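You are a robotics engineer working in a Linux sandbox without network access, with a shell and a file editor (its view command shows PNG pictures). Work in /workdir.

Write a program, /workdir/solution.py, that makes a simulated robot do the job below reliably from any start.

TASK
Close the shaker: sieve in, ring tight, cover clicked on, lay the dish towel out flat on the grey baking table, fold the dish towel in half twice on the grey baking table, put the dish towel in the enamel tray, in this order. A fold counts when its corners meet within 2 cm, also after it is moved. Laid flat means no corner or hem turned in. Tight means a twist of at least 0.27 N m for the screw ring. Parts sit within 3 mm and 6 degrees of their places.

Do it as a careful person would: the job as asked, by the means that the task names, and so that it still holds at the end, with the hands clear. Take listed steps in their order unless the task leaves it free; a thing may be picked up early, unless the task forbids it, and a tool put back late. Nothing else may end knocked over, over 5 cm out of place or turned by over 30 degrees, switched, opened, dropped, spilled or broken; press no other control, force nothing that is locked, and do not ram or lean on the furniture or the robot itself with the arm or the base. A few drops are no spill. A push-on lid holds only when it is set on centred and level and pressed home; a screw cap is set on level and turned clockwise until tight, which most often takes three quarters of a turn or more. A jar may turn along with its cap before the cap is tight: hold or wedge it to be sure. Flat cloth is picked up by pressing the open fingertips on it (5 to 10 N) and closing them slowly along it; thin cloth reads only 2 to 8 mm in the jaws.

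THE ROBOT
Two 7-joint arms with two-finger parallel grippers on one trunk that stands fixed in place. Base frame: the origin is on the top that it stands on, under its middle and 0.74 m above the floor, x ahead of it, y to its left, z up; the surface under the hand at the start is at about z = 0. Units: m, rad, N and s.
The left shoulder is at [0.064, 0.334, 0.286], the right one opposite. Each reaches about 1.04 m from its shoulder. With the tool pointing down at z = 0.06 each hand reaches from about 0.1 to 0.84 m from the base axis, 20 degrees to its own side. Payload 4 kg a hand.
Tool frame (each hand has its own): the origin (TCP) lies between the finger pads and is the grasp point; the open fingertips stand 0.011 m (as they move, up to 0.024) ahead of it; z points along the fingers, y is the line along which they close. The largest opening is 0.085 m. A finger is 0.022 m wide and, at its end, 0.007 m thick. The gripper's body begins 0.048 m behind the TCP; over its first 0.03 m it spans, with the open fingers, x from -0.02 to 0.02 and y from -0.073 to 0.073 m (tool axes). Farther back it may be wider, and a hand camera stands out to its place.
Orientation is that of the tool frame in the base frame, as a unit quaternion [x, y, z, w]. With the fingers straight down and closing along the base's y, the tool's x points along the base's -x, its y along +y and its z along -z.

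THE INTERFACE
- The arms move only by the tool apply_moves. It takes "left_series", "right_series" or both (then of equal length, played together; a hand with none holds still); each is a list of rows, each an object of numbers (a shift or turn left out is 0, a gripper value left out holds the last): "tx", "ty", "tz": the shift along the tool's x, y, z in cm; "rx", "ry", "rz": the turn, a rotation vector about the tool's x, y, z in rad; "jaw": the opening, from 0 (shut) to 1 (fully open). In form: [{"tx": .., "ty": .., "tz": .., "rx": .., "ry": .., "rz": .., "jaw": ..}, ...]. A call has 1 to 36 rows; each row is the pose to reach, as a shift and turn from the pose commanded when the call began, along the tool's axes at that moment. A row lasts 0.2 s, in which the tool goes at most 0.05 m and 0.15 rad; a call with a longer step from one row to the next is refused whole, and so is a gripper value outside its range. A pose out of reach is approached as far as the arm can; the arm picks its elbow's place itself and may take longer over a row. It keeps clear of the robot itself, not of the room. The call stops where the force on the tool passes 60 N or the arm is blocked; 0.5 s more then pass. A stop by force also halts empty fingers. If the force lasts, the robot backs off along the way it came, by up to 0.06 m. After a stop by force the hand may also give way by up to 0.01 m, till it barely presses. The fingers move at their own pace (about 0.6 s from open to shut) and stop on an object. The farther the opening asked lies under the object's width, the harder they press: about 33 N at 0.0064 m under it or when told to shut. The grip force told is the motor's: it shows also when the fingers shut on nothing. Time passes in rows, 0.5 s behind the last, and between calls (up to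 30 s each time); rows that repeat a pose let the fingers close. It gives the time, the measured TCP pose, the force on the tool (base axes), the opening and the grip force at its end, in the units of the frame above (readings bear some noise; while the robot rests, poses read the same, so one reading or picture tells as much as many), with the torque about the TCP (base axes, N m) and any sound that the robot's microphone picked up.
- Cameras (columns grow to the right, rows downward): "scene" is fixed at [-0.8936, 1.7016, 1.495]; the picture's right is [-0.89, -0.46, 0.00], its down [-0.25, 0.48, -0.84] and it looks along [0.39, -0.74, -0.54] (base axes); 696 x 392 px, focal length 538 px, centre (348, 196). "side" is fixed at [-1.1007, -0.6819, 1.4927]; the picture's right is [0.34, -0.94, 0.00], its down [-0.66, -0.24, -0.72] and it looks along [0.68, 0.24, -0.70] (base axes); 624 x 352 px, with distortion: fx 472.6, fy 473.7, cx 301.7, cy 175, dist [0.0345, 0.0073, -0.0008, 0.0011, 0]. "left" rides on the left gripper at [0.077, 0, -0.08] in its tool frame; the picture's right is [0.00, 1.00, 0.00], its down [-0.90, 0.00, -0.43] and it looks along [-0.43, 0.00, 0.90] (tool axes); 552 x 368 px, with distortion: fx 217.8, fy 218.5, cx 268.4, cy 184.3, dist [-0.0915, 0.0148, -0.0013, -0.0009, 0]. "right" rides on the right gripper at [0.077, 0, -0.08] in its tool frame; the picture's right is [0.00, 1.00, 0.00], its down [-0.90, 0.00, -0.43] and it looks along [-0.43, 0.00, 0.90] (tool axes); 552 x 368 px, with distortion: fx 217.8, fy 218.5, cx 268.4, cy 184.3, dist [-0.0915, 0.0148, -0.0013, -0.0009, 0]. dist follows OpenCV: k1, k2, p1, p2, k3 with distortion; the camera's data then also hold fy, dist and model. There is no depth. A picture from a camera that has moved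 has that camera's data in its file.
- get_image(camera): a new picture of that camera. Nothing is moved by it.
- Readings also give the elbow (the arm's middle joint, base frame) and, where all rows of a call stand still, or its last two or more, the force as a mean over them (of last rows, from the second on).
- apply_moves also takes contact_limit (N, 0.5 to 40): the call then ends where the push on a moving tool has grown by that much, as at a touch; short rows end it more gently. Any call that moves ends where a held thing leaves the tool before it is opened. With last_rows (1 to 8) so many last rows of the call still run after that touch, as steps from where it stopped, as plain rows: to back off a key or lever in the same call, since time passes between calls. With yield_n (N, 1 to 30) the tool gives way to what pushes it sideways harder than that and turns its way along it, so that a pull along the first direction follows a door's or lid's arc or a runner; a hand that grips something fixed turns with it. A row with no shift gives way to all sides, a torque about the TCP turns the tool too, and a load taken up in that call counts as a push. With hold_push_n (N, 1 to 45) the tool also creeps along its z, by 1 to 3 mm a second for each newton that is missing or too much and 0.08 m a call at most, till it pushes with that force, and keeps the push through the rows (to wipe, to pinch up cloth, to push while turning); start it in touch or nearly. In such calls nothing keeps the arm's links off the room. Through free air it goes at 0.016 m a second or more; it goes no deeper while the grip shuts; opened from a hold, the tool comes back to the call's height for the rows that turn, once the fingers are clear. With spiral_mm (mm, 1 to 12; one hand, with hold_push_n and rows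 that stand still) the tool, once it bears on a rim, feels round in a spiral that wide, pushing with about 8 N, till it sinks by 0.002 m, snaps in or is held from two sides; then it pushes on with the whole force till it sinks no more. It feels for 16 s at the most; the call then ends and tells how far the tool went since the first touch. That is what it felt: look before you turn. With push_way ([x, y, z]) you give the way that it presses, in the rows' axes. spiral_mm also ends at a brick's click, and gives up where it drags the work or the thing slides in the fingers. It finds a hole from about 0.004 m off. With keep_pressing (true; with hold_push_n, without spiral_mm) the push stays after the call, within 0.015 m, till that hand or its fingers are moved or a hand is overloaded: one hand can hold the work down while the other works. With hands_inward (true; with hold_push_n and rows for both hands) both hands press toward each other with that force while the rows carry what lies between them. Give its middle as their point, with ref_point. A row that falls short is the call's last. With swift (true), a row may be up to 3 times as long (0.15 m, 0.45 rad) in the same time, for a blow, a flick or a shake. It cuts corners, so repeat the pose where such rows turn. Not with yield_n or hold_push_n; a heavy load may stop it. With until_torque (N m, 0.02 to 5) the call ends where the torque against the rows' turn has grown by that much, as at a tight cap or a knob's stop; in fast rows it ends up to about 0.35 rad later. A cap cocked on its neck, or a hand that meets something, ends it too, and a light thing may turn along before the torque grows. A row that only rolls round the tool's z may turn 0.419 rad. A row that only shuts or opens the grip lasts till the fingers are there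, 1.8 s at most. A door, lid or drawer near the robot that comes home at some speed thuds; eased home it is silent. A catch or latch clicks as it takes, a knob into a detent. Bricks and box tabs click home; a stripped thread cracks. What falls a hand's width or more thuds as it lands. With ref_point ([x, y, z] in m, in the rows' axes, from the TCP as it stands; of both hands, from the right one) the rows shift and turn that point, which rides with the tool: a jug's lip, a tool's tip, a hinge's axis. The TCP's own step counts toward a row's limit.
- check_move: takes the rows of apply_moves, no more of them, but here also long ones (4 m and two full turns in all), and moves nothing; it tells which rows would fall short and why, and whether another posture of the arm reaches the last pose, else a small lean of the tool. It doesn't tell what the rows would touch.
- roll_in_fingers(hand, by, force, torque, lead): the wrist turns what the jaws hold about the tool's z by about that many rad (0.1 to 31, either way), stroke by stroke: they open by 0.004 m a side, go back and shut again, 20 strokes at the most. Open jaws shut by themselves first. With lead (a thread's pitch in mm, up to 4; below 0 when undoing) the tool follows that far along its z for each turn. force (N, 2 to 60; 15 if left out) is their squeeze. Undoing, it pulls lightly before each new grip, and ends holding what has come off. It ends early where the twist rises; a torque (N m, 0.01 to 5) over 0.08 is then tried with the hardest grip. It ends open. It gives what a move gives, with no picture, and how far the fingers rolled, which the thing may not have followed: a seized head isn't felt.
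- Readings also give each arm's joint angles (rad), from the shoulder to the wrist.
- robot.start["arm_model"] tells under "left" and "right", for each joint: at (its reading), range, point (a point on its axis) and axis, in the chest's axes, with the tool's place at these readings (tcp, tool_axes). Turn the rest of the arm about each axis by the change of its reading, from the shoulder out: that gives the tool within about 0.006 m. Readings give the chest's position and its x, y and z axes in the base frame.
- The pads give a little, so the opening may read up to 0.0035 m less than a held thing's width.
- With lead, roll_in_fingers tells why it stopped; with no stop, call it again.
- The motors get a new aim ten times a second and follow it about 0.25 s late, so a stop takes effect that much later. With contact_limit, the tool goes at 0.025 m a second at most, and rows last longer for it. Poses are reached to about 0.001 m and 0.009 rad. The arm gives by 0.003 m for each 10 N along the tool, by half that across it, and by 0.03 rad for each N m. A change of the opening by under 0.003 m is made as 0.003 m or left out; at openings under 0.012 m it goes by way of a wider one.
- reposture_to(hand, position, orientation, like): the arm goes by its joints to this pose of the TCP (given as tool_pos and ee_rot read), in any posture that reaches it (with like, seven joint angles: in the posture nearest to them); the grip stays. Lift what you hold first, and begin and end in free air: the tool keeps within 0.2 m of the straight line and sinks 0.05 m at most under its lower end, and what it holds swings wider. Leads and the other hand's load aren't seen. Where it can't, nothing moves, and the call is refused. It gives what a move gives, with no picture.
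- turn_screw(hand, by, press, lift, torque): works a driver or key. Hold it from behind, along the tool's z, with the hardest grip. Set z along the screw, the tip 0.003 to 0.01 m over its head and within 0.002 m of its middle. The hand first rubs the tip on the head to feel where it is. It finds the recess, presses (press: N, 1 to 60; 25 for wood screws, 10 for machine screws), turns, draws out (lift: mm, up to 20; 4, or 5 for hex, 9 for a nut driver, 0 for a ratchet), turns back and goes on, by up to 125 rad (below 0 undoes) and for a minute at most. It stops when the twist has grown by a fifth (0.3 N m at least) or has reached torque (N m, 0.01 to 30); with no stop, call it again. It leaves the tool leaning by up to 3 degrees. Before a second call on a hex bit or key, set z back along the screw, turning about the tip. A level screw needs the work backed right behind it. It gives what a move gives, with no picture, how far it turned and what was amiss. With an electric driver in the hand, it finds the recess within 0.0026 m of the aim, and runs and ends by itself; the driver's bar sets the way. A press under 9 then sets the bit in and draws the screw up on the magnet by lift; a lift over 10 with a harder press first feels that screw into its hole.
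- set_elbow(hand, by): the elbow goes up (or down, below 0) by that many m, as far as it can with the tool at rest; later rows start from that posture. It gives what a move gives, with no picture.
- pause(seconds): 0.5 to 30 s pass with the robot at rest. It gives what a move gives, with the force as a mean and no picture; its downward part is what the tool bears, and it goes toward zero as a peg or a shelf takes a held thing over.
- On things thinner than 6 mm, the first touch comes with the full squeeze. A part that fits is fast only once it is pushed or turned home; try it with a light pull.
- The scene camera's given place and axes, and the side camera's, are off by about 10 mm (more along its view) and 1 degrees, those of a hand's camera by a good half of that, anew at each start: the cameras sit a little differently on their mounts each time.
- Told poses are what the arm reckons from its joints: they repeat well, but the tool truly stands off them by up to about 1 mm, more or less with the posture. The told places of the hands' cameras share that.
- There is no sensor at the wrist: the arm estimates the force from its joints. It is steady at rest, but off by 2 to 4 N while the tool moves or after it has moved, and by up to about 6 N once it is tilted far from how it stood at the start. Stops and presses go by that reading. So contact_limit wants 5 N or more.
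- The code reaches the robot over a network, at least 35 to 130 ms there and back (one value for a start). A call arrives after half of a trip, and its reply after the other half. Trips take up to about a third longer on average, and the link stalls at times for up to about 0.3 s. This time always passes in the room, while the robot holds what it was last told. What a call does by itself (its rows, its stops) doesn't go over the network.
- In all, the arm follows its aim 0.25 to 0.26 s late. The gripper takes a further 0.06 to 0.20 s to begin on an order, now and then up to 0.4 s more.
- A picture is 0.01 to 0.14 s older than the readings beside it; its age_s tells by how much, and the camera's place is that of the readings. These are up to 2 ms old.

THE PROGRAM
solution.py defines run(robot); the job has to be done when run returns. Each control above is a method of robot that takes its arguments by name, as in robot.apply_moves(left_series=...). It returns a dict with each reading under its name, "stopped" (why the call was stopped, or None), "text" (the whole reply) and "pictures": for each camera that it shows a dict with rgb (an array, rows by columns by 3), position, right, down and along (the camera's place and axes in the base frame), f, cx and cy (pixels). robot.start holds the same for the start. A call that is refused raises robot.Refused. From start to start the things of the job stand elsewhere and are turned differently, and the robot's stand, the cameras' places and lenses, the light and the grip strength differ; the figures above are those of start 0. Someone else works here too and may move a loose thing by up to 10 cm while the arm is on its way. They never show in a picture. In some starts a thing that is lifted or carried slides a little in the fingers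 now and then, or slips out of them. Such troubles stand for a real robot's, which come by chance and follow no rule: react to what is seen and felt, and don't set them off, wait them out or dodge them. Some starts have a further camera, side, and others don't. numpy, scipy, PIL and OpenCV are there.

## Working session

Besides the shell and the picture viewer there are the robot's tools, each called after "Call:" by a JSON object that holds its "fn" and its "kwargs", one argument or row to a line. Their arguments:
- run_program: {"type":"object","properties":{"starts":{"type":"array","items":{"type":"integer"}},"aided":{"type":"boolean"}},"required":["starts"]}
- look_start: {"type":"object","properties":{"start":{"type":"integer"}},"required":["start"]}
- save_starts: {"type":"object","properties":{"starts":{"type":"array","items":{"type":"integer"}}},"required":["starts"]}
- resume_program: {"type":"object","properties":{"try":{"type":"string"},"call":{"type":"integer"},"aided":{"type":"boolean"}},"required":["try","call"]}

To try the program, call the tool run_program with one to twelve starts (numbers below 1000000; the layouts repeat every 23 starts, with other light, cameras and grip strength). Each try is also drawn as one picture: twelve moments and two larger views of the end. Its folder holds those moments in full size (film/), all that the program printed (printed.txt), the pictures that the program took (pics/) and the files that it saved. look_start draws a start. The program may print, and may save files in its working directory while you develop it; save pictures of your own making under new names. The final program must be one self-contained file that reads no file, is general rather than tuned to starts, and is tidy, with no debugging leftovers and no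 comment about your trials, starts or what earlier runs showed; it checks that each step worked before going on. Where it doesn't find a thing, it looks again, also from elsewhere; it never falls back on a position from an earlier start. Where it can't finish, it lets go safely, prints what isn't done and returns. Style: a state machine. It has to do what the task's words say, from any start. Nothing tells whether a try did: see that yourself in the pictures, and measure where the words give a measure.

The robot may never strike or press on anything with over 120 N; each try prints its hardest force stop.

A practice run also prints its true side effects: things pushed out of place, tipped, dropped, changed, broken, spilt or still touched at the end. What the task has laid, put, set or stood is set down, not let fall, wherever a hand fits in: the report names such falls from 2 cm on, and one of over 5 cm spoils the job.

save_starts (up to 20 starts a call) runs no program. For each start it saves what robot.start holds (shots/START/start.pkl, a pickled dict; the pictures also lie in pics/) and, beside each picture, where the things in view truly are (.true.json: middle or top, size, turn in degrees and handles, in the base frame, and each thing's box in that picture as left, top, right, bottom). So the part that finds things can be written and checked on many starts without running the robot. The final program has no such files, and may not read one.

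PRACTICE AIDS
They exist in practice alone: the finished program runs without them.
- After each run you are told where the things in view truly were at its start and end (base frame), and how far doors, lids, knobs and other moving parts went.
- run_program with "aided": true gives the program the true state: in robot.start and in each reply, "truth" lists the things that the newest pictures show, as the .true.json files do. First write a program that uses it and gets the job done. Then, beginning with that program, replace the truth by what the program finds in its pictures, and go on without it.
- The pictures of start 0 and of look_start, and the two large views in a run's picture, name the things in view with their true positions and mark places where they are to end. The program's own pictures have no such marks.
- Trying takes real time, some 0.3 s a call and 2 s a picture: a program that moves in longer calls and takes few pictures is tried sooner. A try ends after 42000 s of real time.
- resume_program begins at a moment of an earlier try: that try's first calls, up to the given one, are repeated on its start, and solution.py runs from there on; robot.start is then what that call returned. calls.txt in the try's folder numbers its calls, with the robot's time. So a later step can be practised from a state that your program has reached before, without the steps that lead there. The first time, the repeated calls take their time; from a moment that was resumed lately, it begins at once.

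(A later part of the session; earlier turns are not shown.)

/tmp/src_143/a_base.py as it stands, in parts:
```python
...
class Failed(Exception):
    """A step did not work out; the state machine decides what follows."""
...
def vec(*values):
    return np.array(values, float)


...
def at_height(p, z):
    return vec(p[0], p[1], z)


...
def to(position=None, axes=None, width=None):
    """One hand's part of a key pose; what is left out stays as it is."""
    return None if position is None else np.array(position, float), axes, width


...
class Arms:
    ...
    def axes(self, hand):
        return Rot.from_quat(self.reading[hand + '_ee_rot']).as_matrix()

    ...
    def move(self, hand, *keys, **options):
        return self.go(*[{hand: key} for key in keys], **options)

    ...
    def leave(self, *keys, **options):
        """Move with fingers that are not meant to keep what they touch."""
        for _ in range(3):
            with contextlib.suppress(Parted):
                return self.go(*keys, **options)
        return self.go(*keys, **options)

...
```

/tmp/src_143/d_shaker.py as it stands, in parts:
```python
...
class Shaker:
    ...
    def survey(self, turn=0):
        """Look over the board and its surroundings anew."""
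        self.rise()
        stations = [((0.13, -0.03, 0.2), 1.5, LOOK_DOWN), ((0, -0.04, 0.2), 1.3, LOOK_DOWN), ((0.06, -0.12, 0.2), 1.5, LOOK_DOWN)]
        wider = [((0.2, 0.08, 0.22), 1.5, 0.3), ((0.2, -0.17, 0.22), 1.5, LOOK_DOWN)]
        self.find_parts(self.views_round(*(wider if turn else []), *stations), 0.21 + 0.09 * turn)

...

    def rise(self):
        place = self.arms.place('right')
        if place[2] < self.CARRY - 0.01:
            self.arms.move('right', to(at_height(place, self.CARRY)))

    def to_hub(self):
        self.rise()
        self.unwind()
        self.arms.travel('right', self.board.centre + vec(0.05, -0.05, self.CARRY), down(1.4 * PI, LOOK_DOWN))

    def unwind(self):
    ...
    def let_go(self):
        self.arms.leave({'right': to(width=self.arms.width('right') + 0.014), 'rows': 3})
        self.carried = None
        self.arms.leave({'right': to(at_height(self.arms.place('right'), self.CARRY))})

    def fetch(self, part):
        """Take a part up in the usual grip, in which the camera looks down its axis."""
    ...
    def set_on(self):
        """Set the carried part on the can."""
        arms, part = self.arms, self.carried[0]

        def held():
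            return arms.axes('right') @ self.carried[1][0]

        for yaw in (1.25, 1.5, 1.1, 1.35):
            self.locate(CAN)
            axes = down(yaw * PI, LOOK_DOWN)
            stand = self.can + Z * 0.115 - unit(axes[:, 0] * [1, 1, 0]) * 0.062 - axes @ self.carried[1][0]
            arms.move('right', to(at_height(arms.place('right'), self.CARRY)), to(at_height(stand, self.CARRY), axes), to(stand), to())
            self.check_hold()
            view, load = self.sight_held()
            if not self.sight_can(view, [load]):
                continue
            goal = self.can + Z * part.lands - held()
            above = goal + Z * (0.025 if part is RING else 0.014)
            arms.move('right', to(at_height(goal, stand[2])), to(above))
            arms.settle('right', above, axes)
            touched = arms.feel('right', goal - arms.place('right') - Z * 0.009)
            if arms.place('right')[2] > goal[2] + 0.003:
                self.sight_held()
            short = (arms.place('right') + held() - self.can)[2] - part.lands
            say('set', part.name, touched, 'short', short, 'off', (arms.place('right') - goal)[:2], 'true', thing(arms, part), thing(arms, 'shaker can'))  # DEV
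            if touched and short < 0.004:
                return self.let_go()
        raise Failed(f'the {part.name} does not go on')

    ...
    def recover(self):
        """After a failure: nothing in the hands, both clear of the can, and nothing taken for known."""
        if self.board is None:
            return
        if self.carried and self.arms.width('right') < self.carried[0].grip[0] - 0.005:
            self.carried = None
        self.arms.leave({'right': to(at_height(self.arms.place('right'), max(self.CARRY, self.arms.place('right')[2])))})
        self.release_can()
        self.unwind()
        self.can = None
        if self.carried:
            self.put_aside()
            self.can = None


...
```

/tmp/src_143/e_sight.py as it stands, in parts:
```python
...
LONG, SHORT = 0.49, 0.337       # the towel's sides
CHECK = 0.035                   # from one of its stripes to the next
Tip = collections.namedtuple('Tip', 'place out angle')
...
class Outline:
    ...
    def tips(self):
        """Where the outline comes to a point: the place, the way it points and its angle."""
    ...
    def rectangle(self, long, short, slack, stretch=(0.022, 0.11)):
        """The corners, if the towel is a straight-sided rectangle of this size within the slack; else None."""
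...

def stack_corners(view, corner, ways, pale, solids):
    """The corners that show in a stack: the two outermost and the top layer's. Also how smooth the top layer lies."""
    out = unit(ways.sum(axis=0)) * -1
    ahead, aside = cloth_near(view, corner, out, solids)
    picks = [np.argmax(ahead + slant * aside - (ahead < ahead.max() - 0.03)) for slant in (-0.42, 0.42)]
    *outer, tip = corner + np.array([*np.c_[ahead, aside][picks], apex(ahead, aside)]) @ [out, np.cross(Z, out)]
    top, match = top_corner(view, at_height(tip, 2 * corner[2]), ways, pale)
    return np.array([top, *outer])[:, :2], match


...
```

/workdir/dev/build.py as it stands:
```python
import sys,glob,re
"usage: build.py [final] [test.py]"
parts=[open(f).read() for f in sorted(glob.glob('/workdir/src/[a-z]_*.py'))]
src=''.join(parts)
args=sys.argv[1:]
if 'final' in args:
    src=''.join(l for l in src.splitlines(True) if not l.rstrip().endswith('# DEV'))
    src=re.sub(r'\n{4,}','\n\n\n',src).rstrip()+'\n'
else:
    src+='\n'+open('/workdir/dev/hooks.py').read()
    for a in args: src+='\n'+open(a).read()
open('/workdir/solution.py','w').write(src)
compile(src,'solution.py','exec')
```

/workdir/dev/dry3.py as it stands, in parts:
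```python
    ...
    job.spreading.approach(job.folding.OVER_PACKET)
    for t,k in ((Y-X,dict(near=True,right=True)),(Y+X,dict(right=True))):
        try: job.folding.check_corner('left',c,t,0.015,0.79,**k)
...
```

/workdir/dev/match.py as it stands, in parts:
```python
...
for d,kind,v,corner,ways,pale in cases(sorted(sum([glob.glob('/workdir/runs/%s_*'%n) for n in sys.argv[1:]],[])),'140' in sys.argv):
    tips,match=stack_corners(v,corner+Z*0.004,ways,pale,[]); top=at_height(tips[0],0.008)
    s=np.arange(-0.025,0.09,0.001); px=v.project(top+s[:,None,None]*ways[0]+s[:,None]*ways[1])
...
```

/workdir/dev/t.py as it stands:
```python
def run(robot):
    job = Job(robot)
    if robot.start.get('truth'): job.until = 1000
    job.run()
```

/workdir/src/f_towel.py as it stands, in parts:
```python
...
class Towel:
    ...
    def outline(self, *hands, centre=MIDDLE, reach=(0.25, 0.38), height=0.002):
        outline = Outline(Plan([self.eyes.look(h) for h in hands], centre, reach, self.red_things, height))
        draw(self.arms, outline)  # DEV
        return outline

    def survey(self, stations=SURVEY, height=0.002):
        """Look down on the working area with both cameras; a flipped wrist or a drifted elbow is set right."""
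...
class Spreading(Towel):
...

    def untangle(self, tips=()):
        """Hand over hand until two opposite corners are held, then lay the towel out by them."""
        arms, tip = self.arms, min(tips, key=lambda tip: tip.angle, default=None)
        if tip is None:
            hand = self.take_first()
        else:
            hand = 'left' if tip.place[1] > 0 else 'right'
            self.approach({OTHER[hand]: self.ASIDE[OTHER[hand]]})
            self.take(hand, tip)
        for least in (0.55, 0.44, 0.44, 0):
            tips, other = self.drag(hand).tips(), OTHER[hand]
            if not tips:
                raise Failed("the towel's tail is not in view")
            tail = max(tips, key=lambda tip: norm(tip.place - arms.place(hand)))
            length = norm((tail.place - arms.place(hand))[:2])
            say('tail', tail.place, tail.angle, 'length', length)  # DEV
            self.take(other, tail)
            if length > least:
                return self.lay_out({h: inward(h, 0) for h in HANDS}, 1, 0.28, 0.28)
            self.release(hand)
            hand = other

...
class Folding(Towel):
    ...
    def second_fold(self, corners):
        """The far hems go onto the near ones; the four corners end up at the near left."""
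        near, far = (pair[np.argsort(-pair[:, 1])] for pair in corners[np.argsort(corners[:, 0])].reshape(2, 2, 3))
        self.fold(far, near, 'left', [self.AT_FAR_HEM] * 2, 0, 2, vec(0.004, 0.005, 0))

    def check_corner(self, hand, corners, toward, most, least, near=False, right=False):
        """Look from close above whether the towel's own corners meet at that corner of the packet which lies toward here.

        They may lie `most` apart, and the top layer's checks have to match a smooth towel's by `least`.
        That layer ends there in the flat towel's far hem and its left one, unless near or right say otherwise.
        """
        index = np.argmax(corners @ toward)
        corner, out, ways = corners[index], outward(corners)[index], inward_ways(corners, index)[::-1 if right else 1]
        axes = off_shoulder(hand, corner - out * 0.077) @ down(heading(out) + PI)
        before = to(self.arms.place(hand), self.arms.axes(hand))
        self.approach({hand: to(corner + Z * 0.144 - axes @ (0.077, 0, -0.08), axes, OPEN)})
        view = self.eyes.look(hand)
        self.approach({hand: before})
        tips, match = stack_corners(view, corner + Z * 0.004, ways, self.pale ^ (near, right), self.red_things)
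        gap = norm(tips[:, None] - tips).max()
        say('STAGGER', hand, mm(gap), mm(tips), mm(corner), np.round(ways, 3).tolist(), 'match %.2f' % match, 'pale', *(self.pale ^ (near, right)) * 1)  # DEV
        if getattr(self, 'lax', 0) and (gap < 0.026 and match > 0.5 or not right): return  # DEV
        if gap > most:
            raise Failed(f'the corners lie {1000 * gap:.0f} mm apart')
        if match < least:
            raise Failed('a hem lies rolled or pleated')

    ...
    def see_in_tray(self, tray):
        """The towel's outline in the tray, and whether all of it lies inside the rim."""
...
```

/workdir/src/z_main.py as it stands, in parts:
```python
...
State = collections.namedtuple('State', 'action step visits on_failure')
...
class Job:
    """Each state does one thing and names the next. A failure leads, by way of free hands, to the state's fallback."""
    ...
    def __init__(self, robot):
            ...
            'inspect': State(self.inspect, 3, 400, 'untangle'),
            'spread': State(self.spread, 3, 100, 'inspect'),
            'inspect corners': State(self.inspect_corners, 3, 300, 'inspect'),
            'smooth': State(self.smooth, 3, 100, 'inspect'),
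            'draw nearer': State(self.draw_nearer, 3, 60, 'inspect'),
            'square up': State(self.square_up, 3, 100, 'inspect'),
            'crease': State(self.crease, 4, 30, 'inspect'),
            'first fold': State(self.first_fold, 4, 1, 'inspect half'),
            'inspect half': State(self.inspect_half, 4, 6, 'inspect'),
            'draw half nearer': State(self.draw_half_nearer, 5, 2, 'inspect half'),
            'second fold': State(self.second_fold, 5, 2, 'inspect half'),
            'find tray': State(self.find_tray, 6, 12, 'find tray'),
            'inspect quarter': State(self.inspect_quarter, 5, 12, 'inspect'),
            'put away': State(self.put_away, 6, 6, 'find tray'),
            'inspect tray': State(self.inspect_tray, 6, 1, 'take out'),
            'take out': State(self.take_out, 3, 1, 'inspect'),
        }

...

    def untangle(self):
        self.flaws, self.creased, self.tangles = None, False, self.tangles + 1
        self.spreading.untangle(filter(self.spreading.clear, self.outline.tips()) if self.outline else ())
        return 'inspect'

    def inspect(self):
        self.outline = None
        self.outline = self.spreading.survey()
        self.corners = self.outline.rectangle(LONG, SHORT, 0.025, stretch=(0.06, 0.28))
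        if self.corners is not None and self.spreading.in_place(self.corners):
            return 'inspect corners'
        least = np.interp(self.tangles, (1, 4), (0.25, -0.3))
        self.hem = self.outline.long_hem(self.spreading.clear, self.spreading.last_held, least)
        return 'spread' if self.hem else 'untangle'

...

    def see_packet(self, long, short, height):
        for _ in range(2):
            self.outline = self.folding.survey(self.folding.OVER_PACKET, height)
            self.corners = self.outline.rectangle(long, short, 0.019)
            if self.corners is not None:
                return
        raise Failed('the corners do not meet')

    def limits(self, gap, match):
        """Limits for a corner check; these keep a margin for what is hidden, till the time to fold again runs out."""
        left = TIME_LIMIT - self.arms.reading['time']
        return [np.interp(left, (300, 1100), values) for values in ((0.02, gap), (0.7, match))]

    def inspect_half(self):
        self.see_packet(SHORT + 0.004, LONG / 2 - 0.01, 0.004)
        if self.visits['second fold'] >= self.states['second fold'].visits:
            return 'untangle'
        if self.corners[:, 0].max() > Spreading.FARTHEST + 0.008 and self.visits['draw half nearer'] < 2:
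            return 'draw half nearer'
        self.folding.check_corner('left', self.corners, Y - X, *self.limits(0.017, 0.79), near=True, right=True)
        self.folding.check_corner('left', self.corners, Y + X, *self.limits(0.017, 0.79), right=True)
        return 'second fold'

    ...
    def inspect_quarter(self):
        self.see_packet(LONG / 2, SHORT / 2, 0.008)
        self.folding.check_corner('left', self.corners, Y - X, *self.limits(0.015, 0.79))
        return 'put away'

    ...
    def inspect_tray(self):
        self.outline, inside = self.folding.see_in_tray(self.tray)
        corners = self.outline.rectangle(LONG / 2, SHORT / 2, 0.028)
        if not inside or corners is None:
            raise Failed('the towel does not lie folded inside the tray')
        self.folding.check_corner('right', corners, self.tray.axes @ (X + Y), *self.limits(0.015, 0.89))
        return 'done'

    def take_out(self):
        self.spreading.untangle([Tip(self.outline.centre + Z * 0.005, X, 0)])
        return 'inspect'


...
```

View /tmp/a.png

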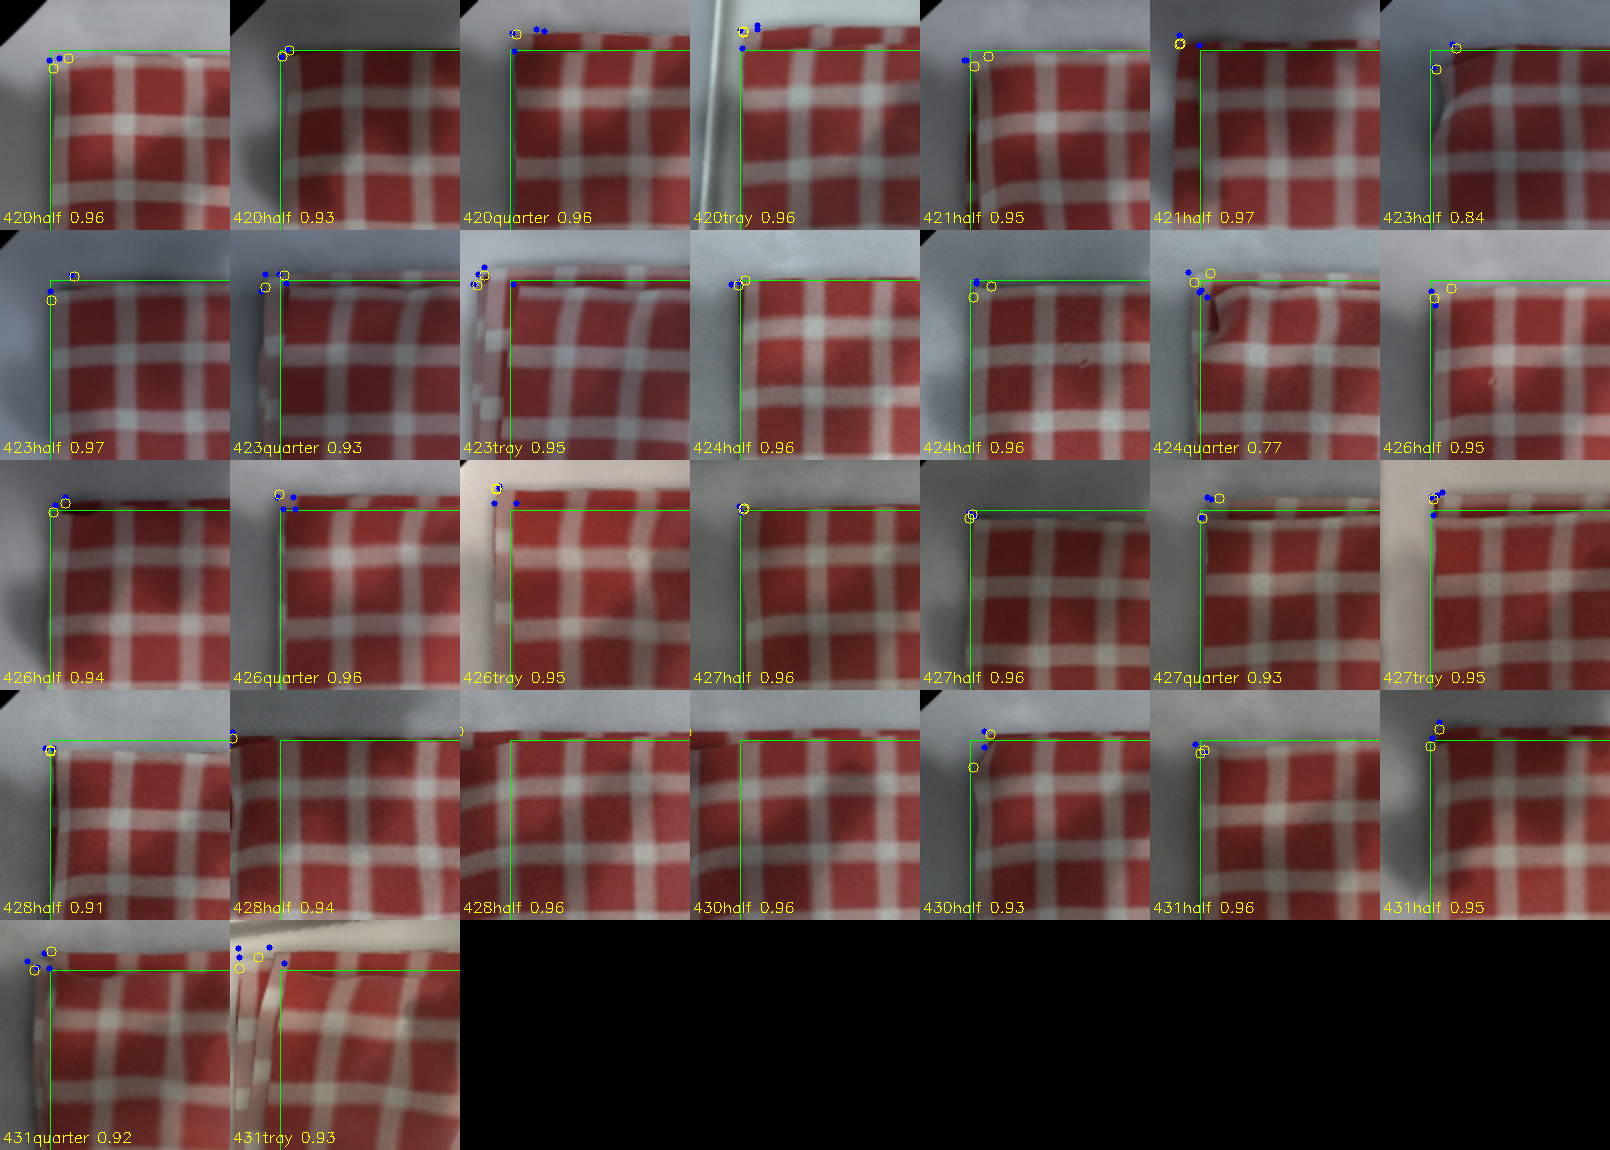

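```bash
cd /workdir; grep -E "^(GAPS|STATE|RECT|SHIFT|FAILED)" runs/145_start421/log.txt | awk '/STATE second fold/{f=1} f{print} /FAILED/{if(f)exit}' | cut -c1-190; grep -B4 -A3 "FAILED spread a pose" runs/145_start424/log.txt | cut -c1-260;  grep -B4 "FAILED spread a pose" runs/143_start209/log.txt | cut -c1-260; for s in 424 430; do grep -E "^(STATE|tail|first|hem|GAPS (survey|laid))" runs/145_start$s/log.txt | awk '/STATE inspect half/{f=1} f{print}' | grep -E "STATE (unt|spread)|tail" | cut -c1-100 | head -16; done
```

```text
STATE second fold call 401 t 646.3
GAPS shut (306 214 9) (307 213 1) (608 195 4) (612 184 6) 01:8 32:11 03:307 12:301 02:302 13:306 0.47
GAPS lifted (306 214 9) (307 213 1) (600 198 12) (603 188 14) 01:8 32:10 03:298 12:293 02:294 13:297 0.47
SHIFT [[2, 6, 0], [11, 3, 0]] corners [[296, 212, 0], [293, -28, 0]]
GAPS hover (303 214 9) (303 213 1) (350 202 37) (353 192 41) 01:8 32:11 03:63 12:60 02:56 13:67 0.26
GAPS landed (299 219 8) (299 219 1) (338 214 19) (340 204 23) 01:7 32:10 03:46 12:43 02:40 13:48 0.26
GAPS stroked (296 213 7) (297 213 1) (307 199 23) (291 195 16) 01:6 32:17 03:20 12:27 02:23 13:24 0.27
GAPS stretched (290 209 7) (290 209 1) (296 197 23) (284 182 14) 01:6 32:21 03:28 12:25 02:20 13:30 0.25
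STATE find tray call 424 t 671.7
STATE inspect quarter call 426 t 676.1
GAPS survey (290 209 9) (291 209 1) (346 186 7) (284 158 15) 01:8 32:68 03:51 12:59 02:60 13:53 0.27
RECT [[476, -49], [449, 206], [290, 204], [286, -24]] sides [257, 158, 228, 192] bulge 23 skew 28 blunt [9, 0, 7, 3]
GAPS survey (290 209 9) (291 209 1) (346 186 7) (284 158 15) 01:8 32:68 03:51 12:59 02:60 13:53 0.27
RECT [[476, -49], [449, 205], [290, 204], [286, -25]] sides [255, 159, 230, 192] bulge 22 skew 27 blunt [9, 1, 6, 2]
FAILED inspect quarter the corners do not meet
GAPS shut (361 -96 19) (594 267 1) (383 122 2) (599 -293 5) 01:431 32:467 03:309 12:256 02:219 13:560 0.56
547 apply t=950.6(2) l [0.6146, 0.2339, 0.0451] F[-0.6, 0.0, -1.8] w0.0022 g31 r [0.3593, -0.1023, 0.0449] F[-1.4, 0.4, -2.0] w0.0019 g36
548 apply t=955.1(17) l [0.5343, 0.2056, 0.1941] F[-2.0, 0.2, -0.6] w0.0019 g31 r [0.4116, -0.1777, 0.2006] F[-0.7, 1.4, -2.8] w0.0019 g35
    | left hand out of reach, approached as far as the arm can: row 15 (row 15: joint 6, 7 at its end (1 is at the shoulder); short by 0.007 m and 0.087 rad)
FAILED spread a pose was out of reach
549 apply t=955.9(3) l [0.5343, 0.2058, 0.1942] F[-2.1, 0.4, -0.8] w0.0019 g31 r [0.4116, -0.1777, 0.2007] F[-0.5, 1.4, -2.9] w0.0019 g36
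550 apply t=957.6(7) l [0.5316, 0.2058, 0.0898] F[-1.3, 0.7, -0.7] w0.0019 g31 r [0.4078, -0.1776, 0.0897] F[-0.6, -0.2, -0.9] w0.0019 g35
551 apply t=959.3(7) l [0.532, 0.2056, 0.041] F[-1.1, -0.6, -0.4] w0.0019 g30 r [0.4076, -0.1775, 0.0404] F[-0.7, 0.6, -0.6] w0.0019 g36
GAPS shut (553 -305 20) (414 79 1) (646 176 1) (391 -173 2) 01:408 32:432 03:209 12:251 02:490 13:253 0.56
58 apply t=119.1(4) l [0.6707, 0.1454, 0.0468] F[-2.0, 0.2, 0.1] w0.0024 g40 r [0.3862, -0.1719, 0.0467] F[0.5, -0.6, -0.1] w0.0028 g4
59 apply t=123.2(21) l [0.5367, 0.1588, 0.1923] F[-0.4, -0.4, 1.6] w0.0024 g40 r [0.4253, -0.213, 0.1999] F[0.4, -0.6, 0.8] w0.0024 g4
    | left hand out of reach, approached as far as the arm can: row 15 (row 15: joint 6, 7 at its end (1 is at the shoulder); short by 0.009 m and 0.122 rad)
FAILED spread a pose was out of reach
STATE untangle call 338 t 574.5
tail [0.548, -0.144, 0.0] 1.8765 length 0.2693
tail [0.525, 0.161, 0.0] 1.8715 length 0.2451
tail [0.578, -0.193, 0.0] 1.778 length 0.2324
tail [0.393, 0.192, 0.0] 2.0368 length 0.2217
STATE untangle call 416 t 714.5
tail [0.533, -0.047, 0.0] 1.7211 length 0.3585
tail [0.504, 0.077, 0.0] 1.7729 length 0.3266
tail [0.513, -0.079, 0.0] 2.473 length 0.325
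tail [0.404, 0.069, 0.0] 1.8651 length 0.3371
STATE untangle call 495 t 854.9
tail [0.351, -0.016, 0.0] 2.0894 length 0.4045
tail [0.42, -0.134, 0.0] 1.684 length 0.5332
STATE spread call 539 t 938.1
STATE spread call 558 t 978.8
STATE untangle call 331 t 535.4
tail [0.593, 0.106, 0.0] 1.8334 length 0.3184
tail [0.565, -0.104, 0.0] 1.8998 length 0.3102
tail [0.544, 0.043, 0.0] 1.6959 length 0.3668
tail [0.519, 0.128, 0.0] 1.2822 length 0.5316
STATE untangle call 411 t 682.2
tail [0.442, -0.055, 0.0] 1.7038 length 0.4563
tail [0.534, 0.063, 0.0] 1.7449 length 0.4685
STATE spread call 456 t 762.7
STATE spread call 530 t 863.0
```

```bash
cd /workdir; for s in 420 422 425 427 430; do echo -n "$s: "; grep -E "^[0-9]+ [a-z_]+ t=" runs/145_start$s/log.txt | sed -E 's/.* t=([0-9.]+)\(([0-9]+)\).*/\1 \2/' | awk '{r+=$2+0.5; if(!a&&$1>230){a=r}} END{print "real to 230 s:",a," total",r,"sim",$1}'; done
python3 - <<'EOF'
p='src/d_shaker.py'; s=open(p).read()
def rep(a,b):
    global s
    assert s.count(a)==1,(s.count(a),a); s=s.replace(a,b)
rep('''    def rise(self):
        place = self.arms.place('right')
        if place[2] < self.CARRY - 0.01:
            self.arms.move('right', to(at_height(place, self.CARRY)))
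''','''    def rise(self):
        """Lift the right hand over everything on the board, straight up or else back along its fingers."""
        for way in (Z, -self.arms.axes('right')[:, 2]):
            place = self.arms.place('right')
            if place[2] < self.CARRY - 0.01:
                with contextlib.suppress(Failed):
                    self.arms.leave({'right': to(place + way * (self.CARRY - place[2]) / way[2])})
        if self.arms.place('right')[2] < self.CARRY - 0.03:
            raise Failed('the right hand cannot rise')
''')
rep('''        self.arms.leave({'right': to(at_height(self.arms.place('right'), self.CARRY))})

    def fetch''','''        self.rise()

    def fetch''')
rep('''        self.arms.leave({'right': to(at_height(self.arms.place('right'), max(self.CARRY, self.arms.place('right')[2])))})
''','''        self.rise()
''')
rep("goal - arms.place('right') - Z * 0.009)","goal - arms.place('right') - Z * 0.02)")
open(p,'w').write(s)

p='src/e_sight.py'; s=open(p).read()
rep('''def stack_corners(view, corner, ways, pale, solids):
    """The corners that show in a stack: the two outermost and the top layer's. Also how smooth the top layer lies."""
''','''def stack_corners(view, corner, ways, pale, solids, shortest=CHECK):
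    """The corners that show in a stack: the two outermost and the top layer's. Also how smooth the top layer lies.

    The checks repeat, so a top layer that seems to fall short by more than `shortest` is taken to curl up at the edge.
    """
''')
rep('''    return np.array([top, *outer])[:, :2], match
''','''    top -= CHECK * (ways @ (top - tip) > shortest) @ ways
    return np.array([top, *outer])[:, :2], match
''')
open(p,'w').write(s)

p='src/f_towel.py'; s=open(p).read()
rep("most, least, near=False, right=False):","most, least, near=False, half=False):")
rep("That layer ends there in the flat towel's far hem and its left one, unless near or right say otherwise.",
    "That layer ends there in the flat towel's far hem (or its near one) and its left hem (in a half, its right one).")
rep("[::-1 if right else 1]","[::-1 if half else 1]")
rep("        tips, match = stack_corners(view, corner + Z * 0.004, ways, self.pale ^ (near, right), self.red_things)\n",
    "        tips, match = stack_corners(view, corner + Z * 0.004, ways, self.pale ^ (near, half), self.red_things, 0.021 if half else CHECK)\n")
rep("*(self.pale ^ (near, right)) * 1)  # DEV","*(self.pale ^ (near, half)) * 1)  # DEV")
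rep("        if getattr(self, 'lax', 0) and (gap < 0.026 and match > 0.5 or not right): return  # DEV\n","")
rep("vec(0.004, 0.005, 0))","vec(0.002, 0.009, 0))")
rep('''"""The far hems go onto the near ones; the four corners end up at the near left."""''',
    '''"""The far hems go onto the near ones, a little to the left because towing makes the lower layers trail."""''')
open(p,'w').write(s)

p='src/e_sight.py'; s=open(p).read()
rep("solids, shortest=CHECK):","solids, shortest):")
open(p,'w').write(s)

p='src/z_main.py'; s=open(p).read()
rep("State(self.inspect_half, 4, 6, 'inspect')","State(self.inspect_half, 4, 8, 'open up')")
rep("State(self.inspect_quarter, 5, 12, 'inspect')","State(self.inspect_quarter, 5, 12, 'open up')")
rep("State(self.inspect_tray, 6, 1, 'take out')","State(self.inspect_tray, 6, 1, 'open up')")
rep("'take out': State(self.take_out, 3, 1, 'inspect')","'open up': State(self.open_up, 3, 2, 'inspect')")
rep('''    def untangle(self):
        self.flaws, self.creased, self.tangles = None, False, self.tangles + 1
        self.spreading.untangle(filter(self.spreading.clear, self.outline.tips()) if self.outline else ())
        return 'inspect'
''','''    def untangle(self, tips=()):
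        self.flaws, self.creased, self.tangles = None, False, self.tangles + 1
        self.spreading.untangle(filter(self.spreading.clear, tips or self.outline.tips()) if self.outline else ())
        return 'inspect'
''')
rep('''    def take_out(self):
        self.spreading.untangle([Tip(self.outline.centre + Z * 0.005, X, 0)])
        return 'inspect'
''','''    def open_up(self):
        """Lifted by its middle, a badly folded towel falls open."""
        return self.untangle(self.outline and [Tip(self.outline.centre + Z * 0.005, X, 0)])
''')
rep('''    def see_packet(self, long, short, height):
        for _ in range(2):
            self.outline = self.folding.survey(self.folding.OVER_PACKET, height)
            self.corners = self.outline.rectangle(long, short, 0.019)
            if self.corners is not None:
                return
        raise Failed('the corners do not meet')
''','''    def see_packet(self, long, short, height):
        """Tells whether the towel lies folded to this size."""
        self.outline = None
        for _ in range(2):
            self.outline = self.folding.survey(self.folding.OVER_PACKET, height)
            self.corners = self.outline.rectangle(long, short, 0.019)
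            if self.corners is not None:
                return True
        return False
''')
rep('''        self.see_packet(SHORT + 0.004, LONG / 2 - 0.01, 0.004)
        if self.visits['second fold'] >= self.states['second fold'].visits:
            return 'untangle'
''','''        if not self.see_packet(SHORT + 0.004, LONG / 2 - 0.01, 0.004):
            return 'inspect'
        if self.visits['second fold'] >= self.states['second fold'].visits:
            return 'open up'
''')
rep("*self.limits(0.017, 0.79), near=True, right=True)","*self.limits(0.018, 0.79), near=True, half=True)")
rep("*self.limits(0.017, 0.79), right=True)","*self.limits(0.018, 0.79), half=True)")
rep('''        self.see_packet(LONG / 2, SHORT / 2, 0.008)
''','''        if not self.see_packet(LONG / 2, SHORT / 2, 0.008):
            raise Failed('the corners do not meet')
''')
rep('''        self.outline, inside = self.folding.see_in_tray(self.tray)
''','''        self.outline = None
        self.outline, inside = self.folding.see_in_tray(self.tray)
''')
open(p,'w').write(s)
EOF
sed -i "s/tips,match=stack_corners(v,corner+Z\*0.004,ways,pale,\[\])/tips,match=stack_corners(v,corner+Z*0.004,ways,pale,[],0.021 if kind=='half' else CHECK)/" dev/match.py; sed -i 's/right=True/half=True/g' dev/dry3.py
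python3 dev/build.py final; python3 dev/lint.py | tail -5; python3 dev/build.py dev/t.py; timeout 250 python3 dev/match.py 145 2>&1 | sed 's/145_start//' | grep -E "^4(28|30|31)|Error" | cut -c1-150
```

```text
420: real to 230 s: 284.5  total 1241.5 sim 544.8
422: real to 230 s: 252  total 256.5 sim 237.1
425: real to 230 s: 188.5  total 234.5 sim 324.9
427: real to 230 s: 269.5  total 1370 sim 606.9
430: real to 230 s: 277  total 2649.5 sim 1006.4
unused: []
428 half [1 1] match 0.91 gap 5 true2d 4 3d 10 [(4, 2, 11), (4, -2, 1)]
428 half [0 1] match 0.94 gap 11 true2d 6 3d 17 [(-5, 11, 1), (1, 9, 17)]
428 half [0 0] match 0.96 gap 9 true2d 10 3d 11 [(5, 6, 10), (-5, 7, 5)]
430 half [0 1] match 0.96 gap 8 true2d 10 3d 20 [(-6, 4, 1), (4, 6, 19)]
430 half [0 1] match 0.93 gap 18 true2d 8 3d 17 [(-4, 7, 5), (4, 7, 20)]
431 half [1 1] match 0.96 gap 6 true2d 6 3d 7 [(2, -2, 5), (7, 3, 1)]
431 half [0 1] match 0.95 gap 9 true2d 8 3d 8 [(-9, 5, 6), (-1, 1, 7)]
431 quarter [0 0] match 0.92 gap 12 true2d 11 3d 13 [(-4, -11, 3), (-1, -6, 1), (-1, 0, 10), (-8, -3, 12)]
431 tray [0 0] match 0.93 gap 20 true2d 23 3d 23 [(-11, -21, 10), (-6, -20, 5), (-3, 2, 14), (-11, -5, 20)]
```

```bash
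cd /workdir; cat > dev/ts.py <<'EOF'
def run(robot):
    job = Job(robot)
    if robot.start.get('truth'): job.until = 420; job.stop = ('untangle',)
    job.run()
EOF
python3 dev/build.py dev/ts.py
```

```text
(no output)
```

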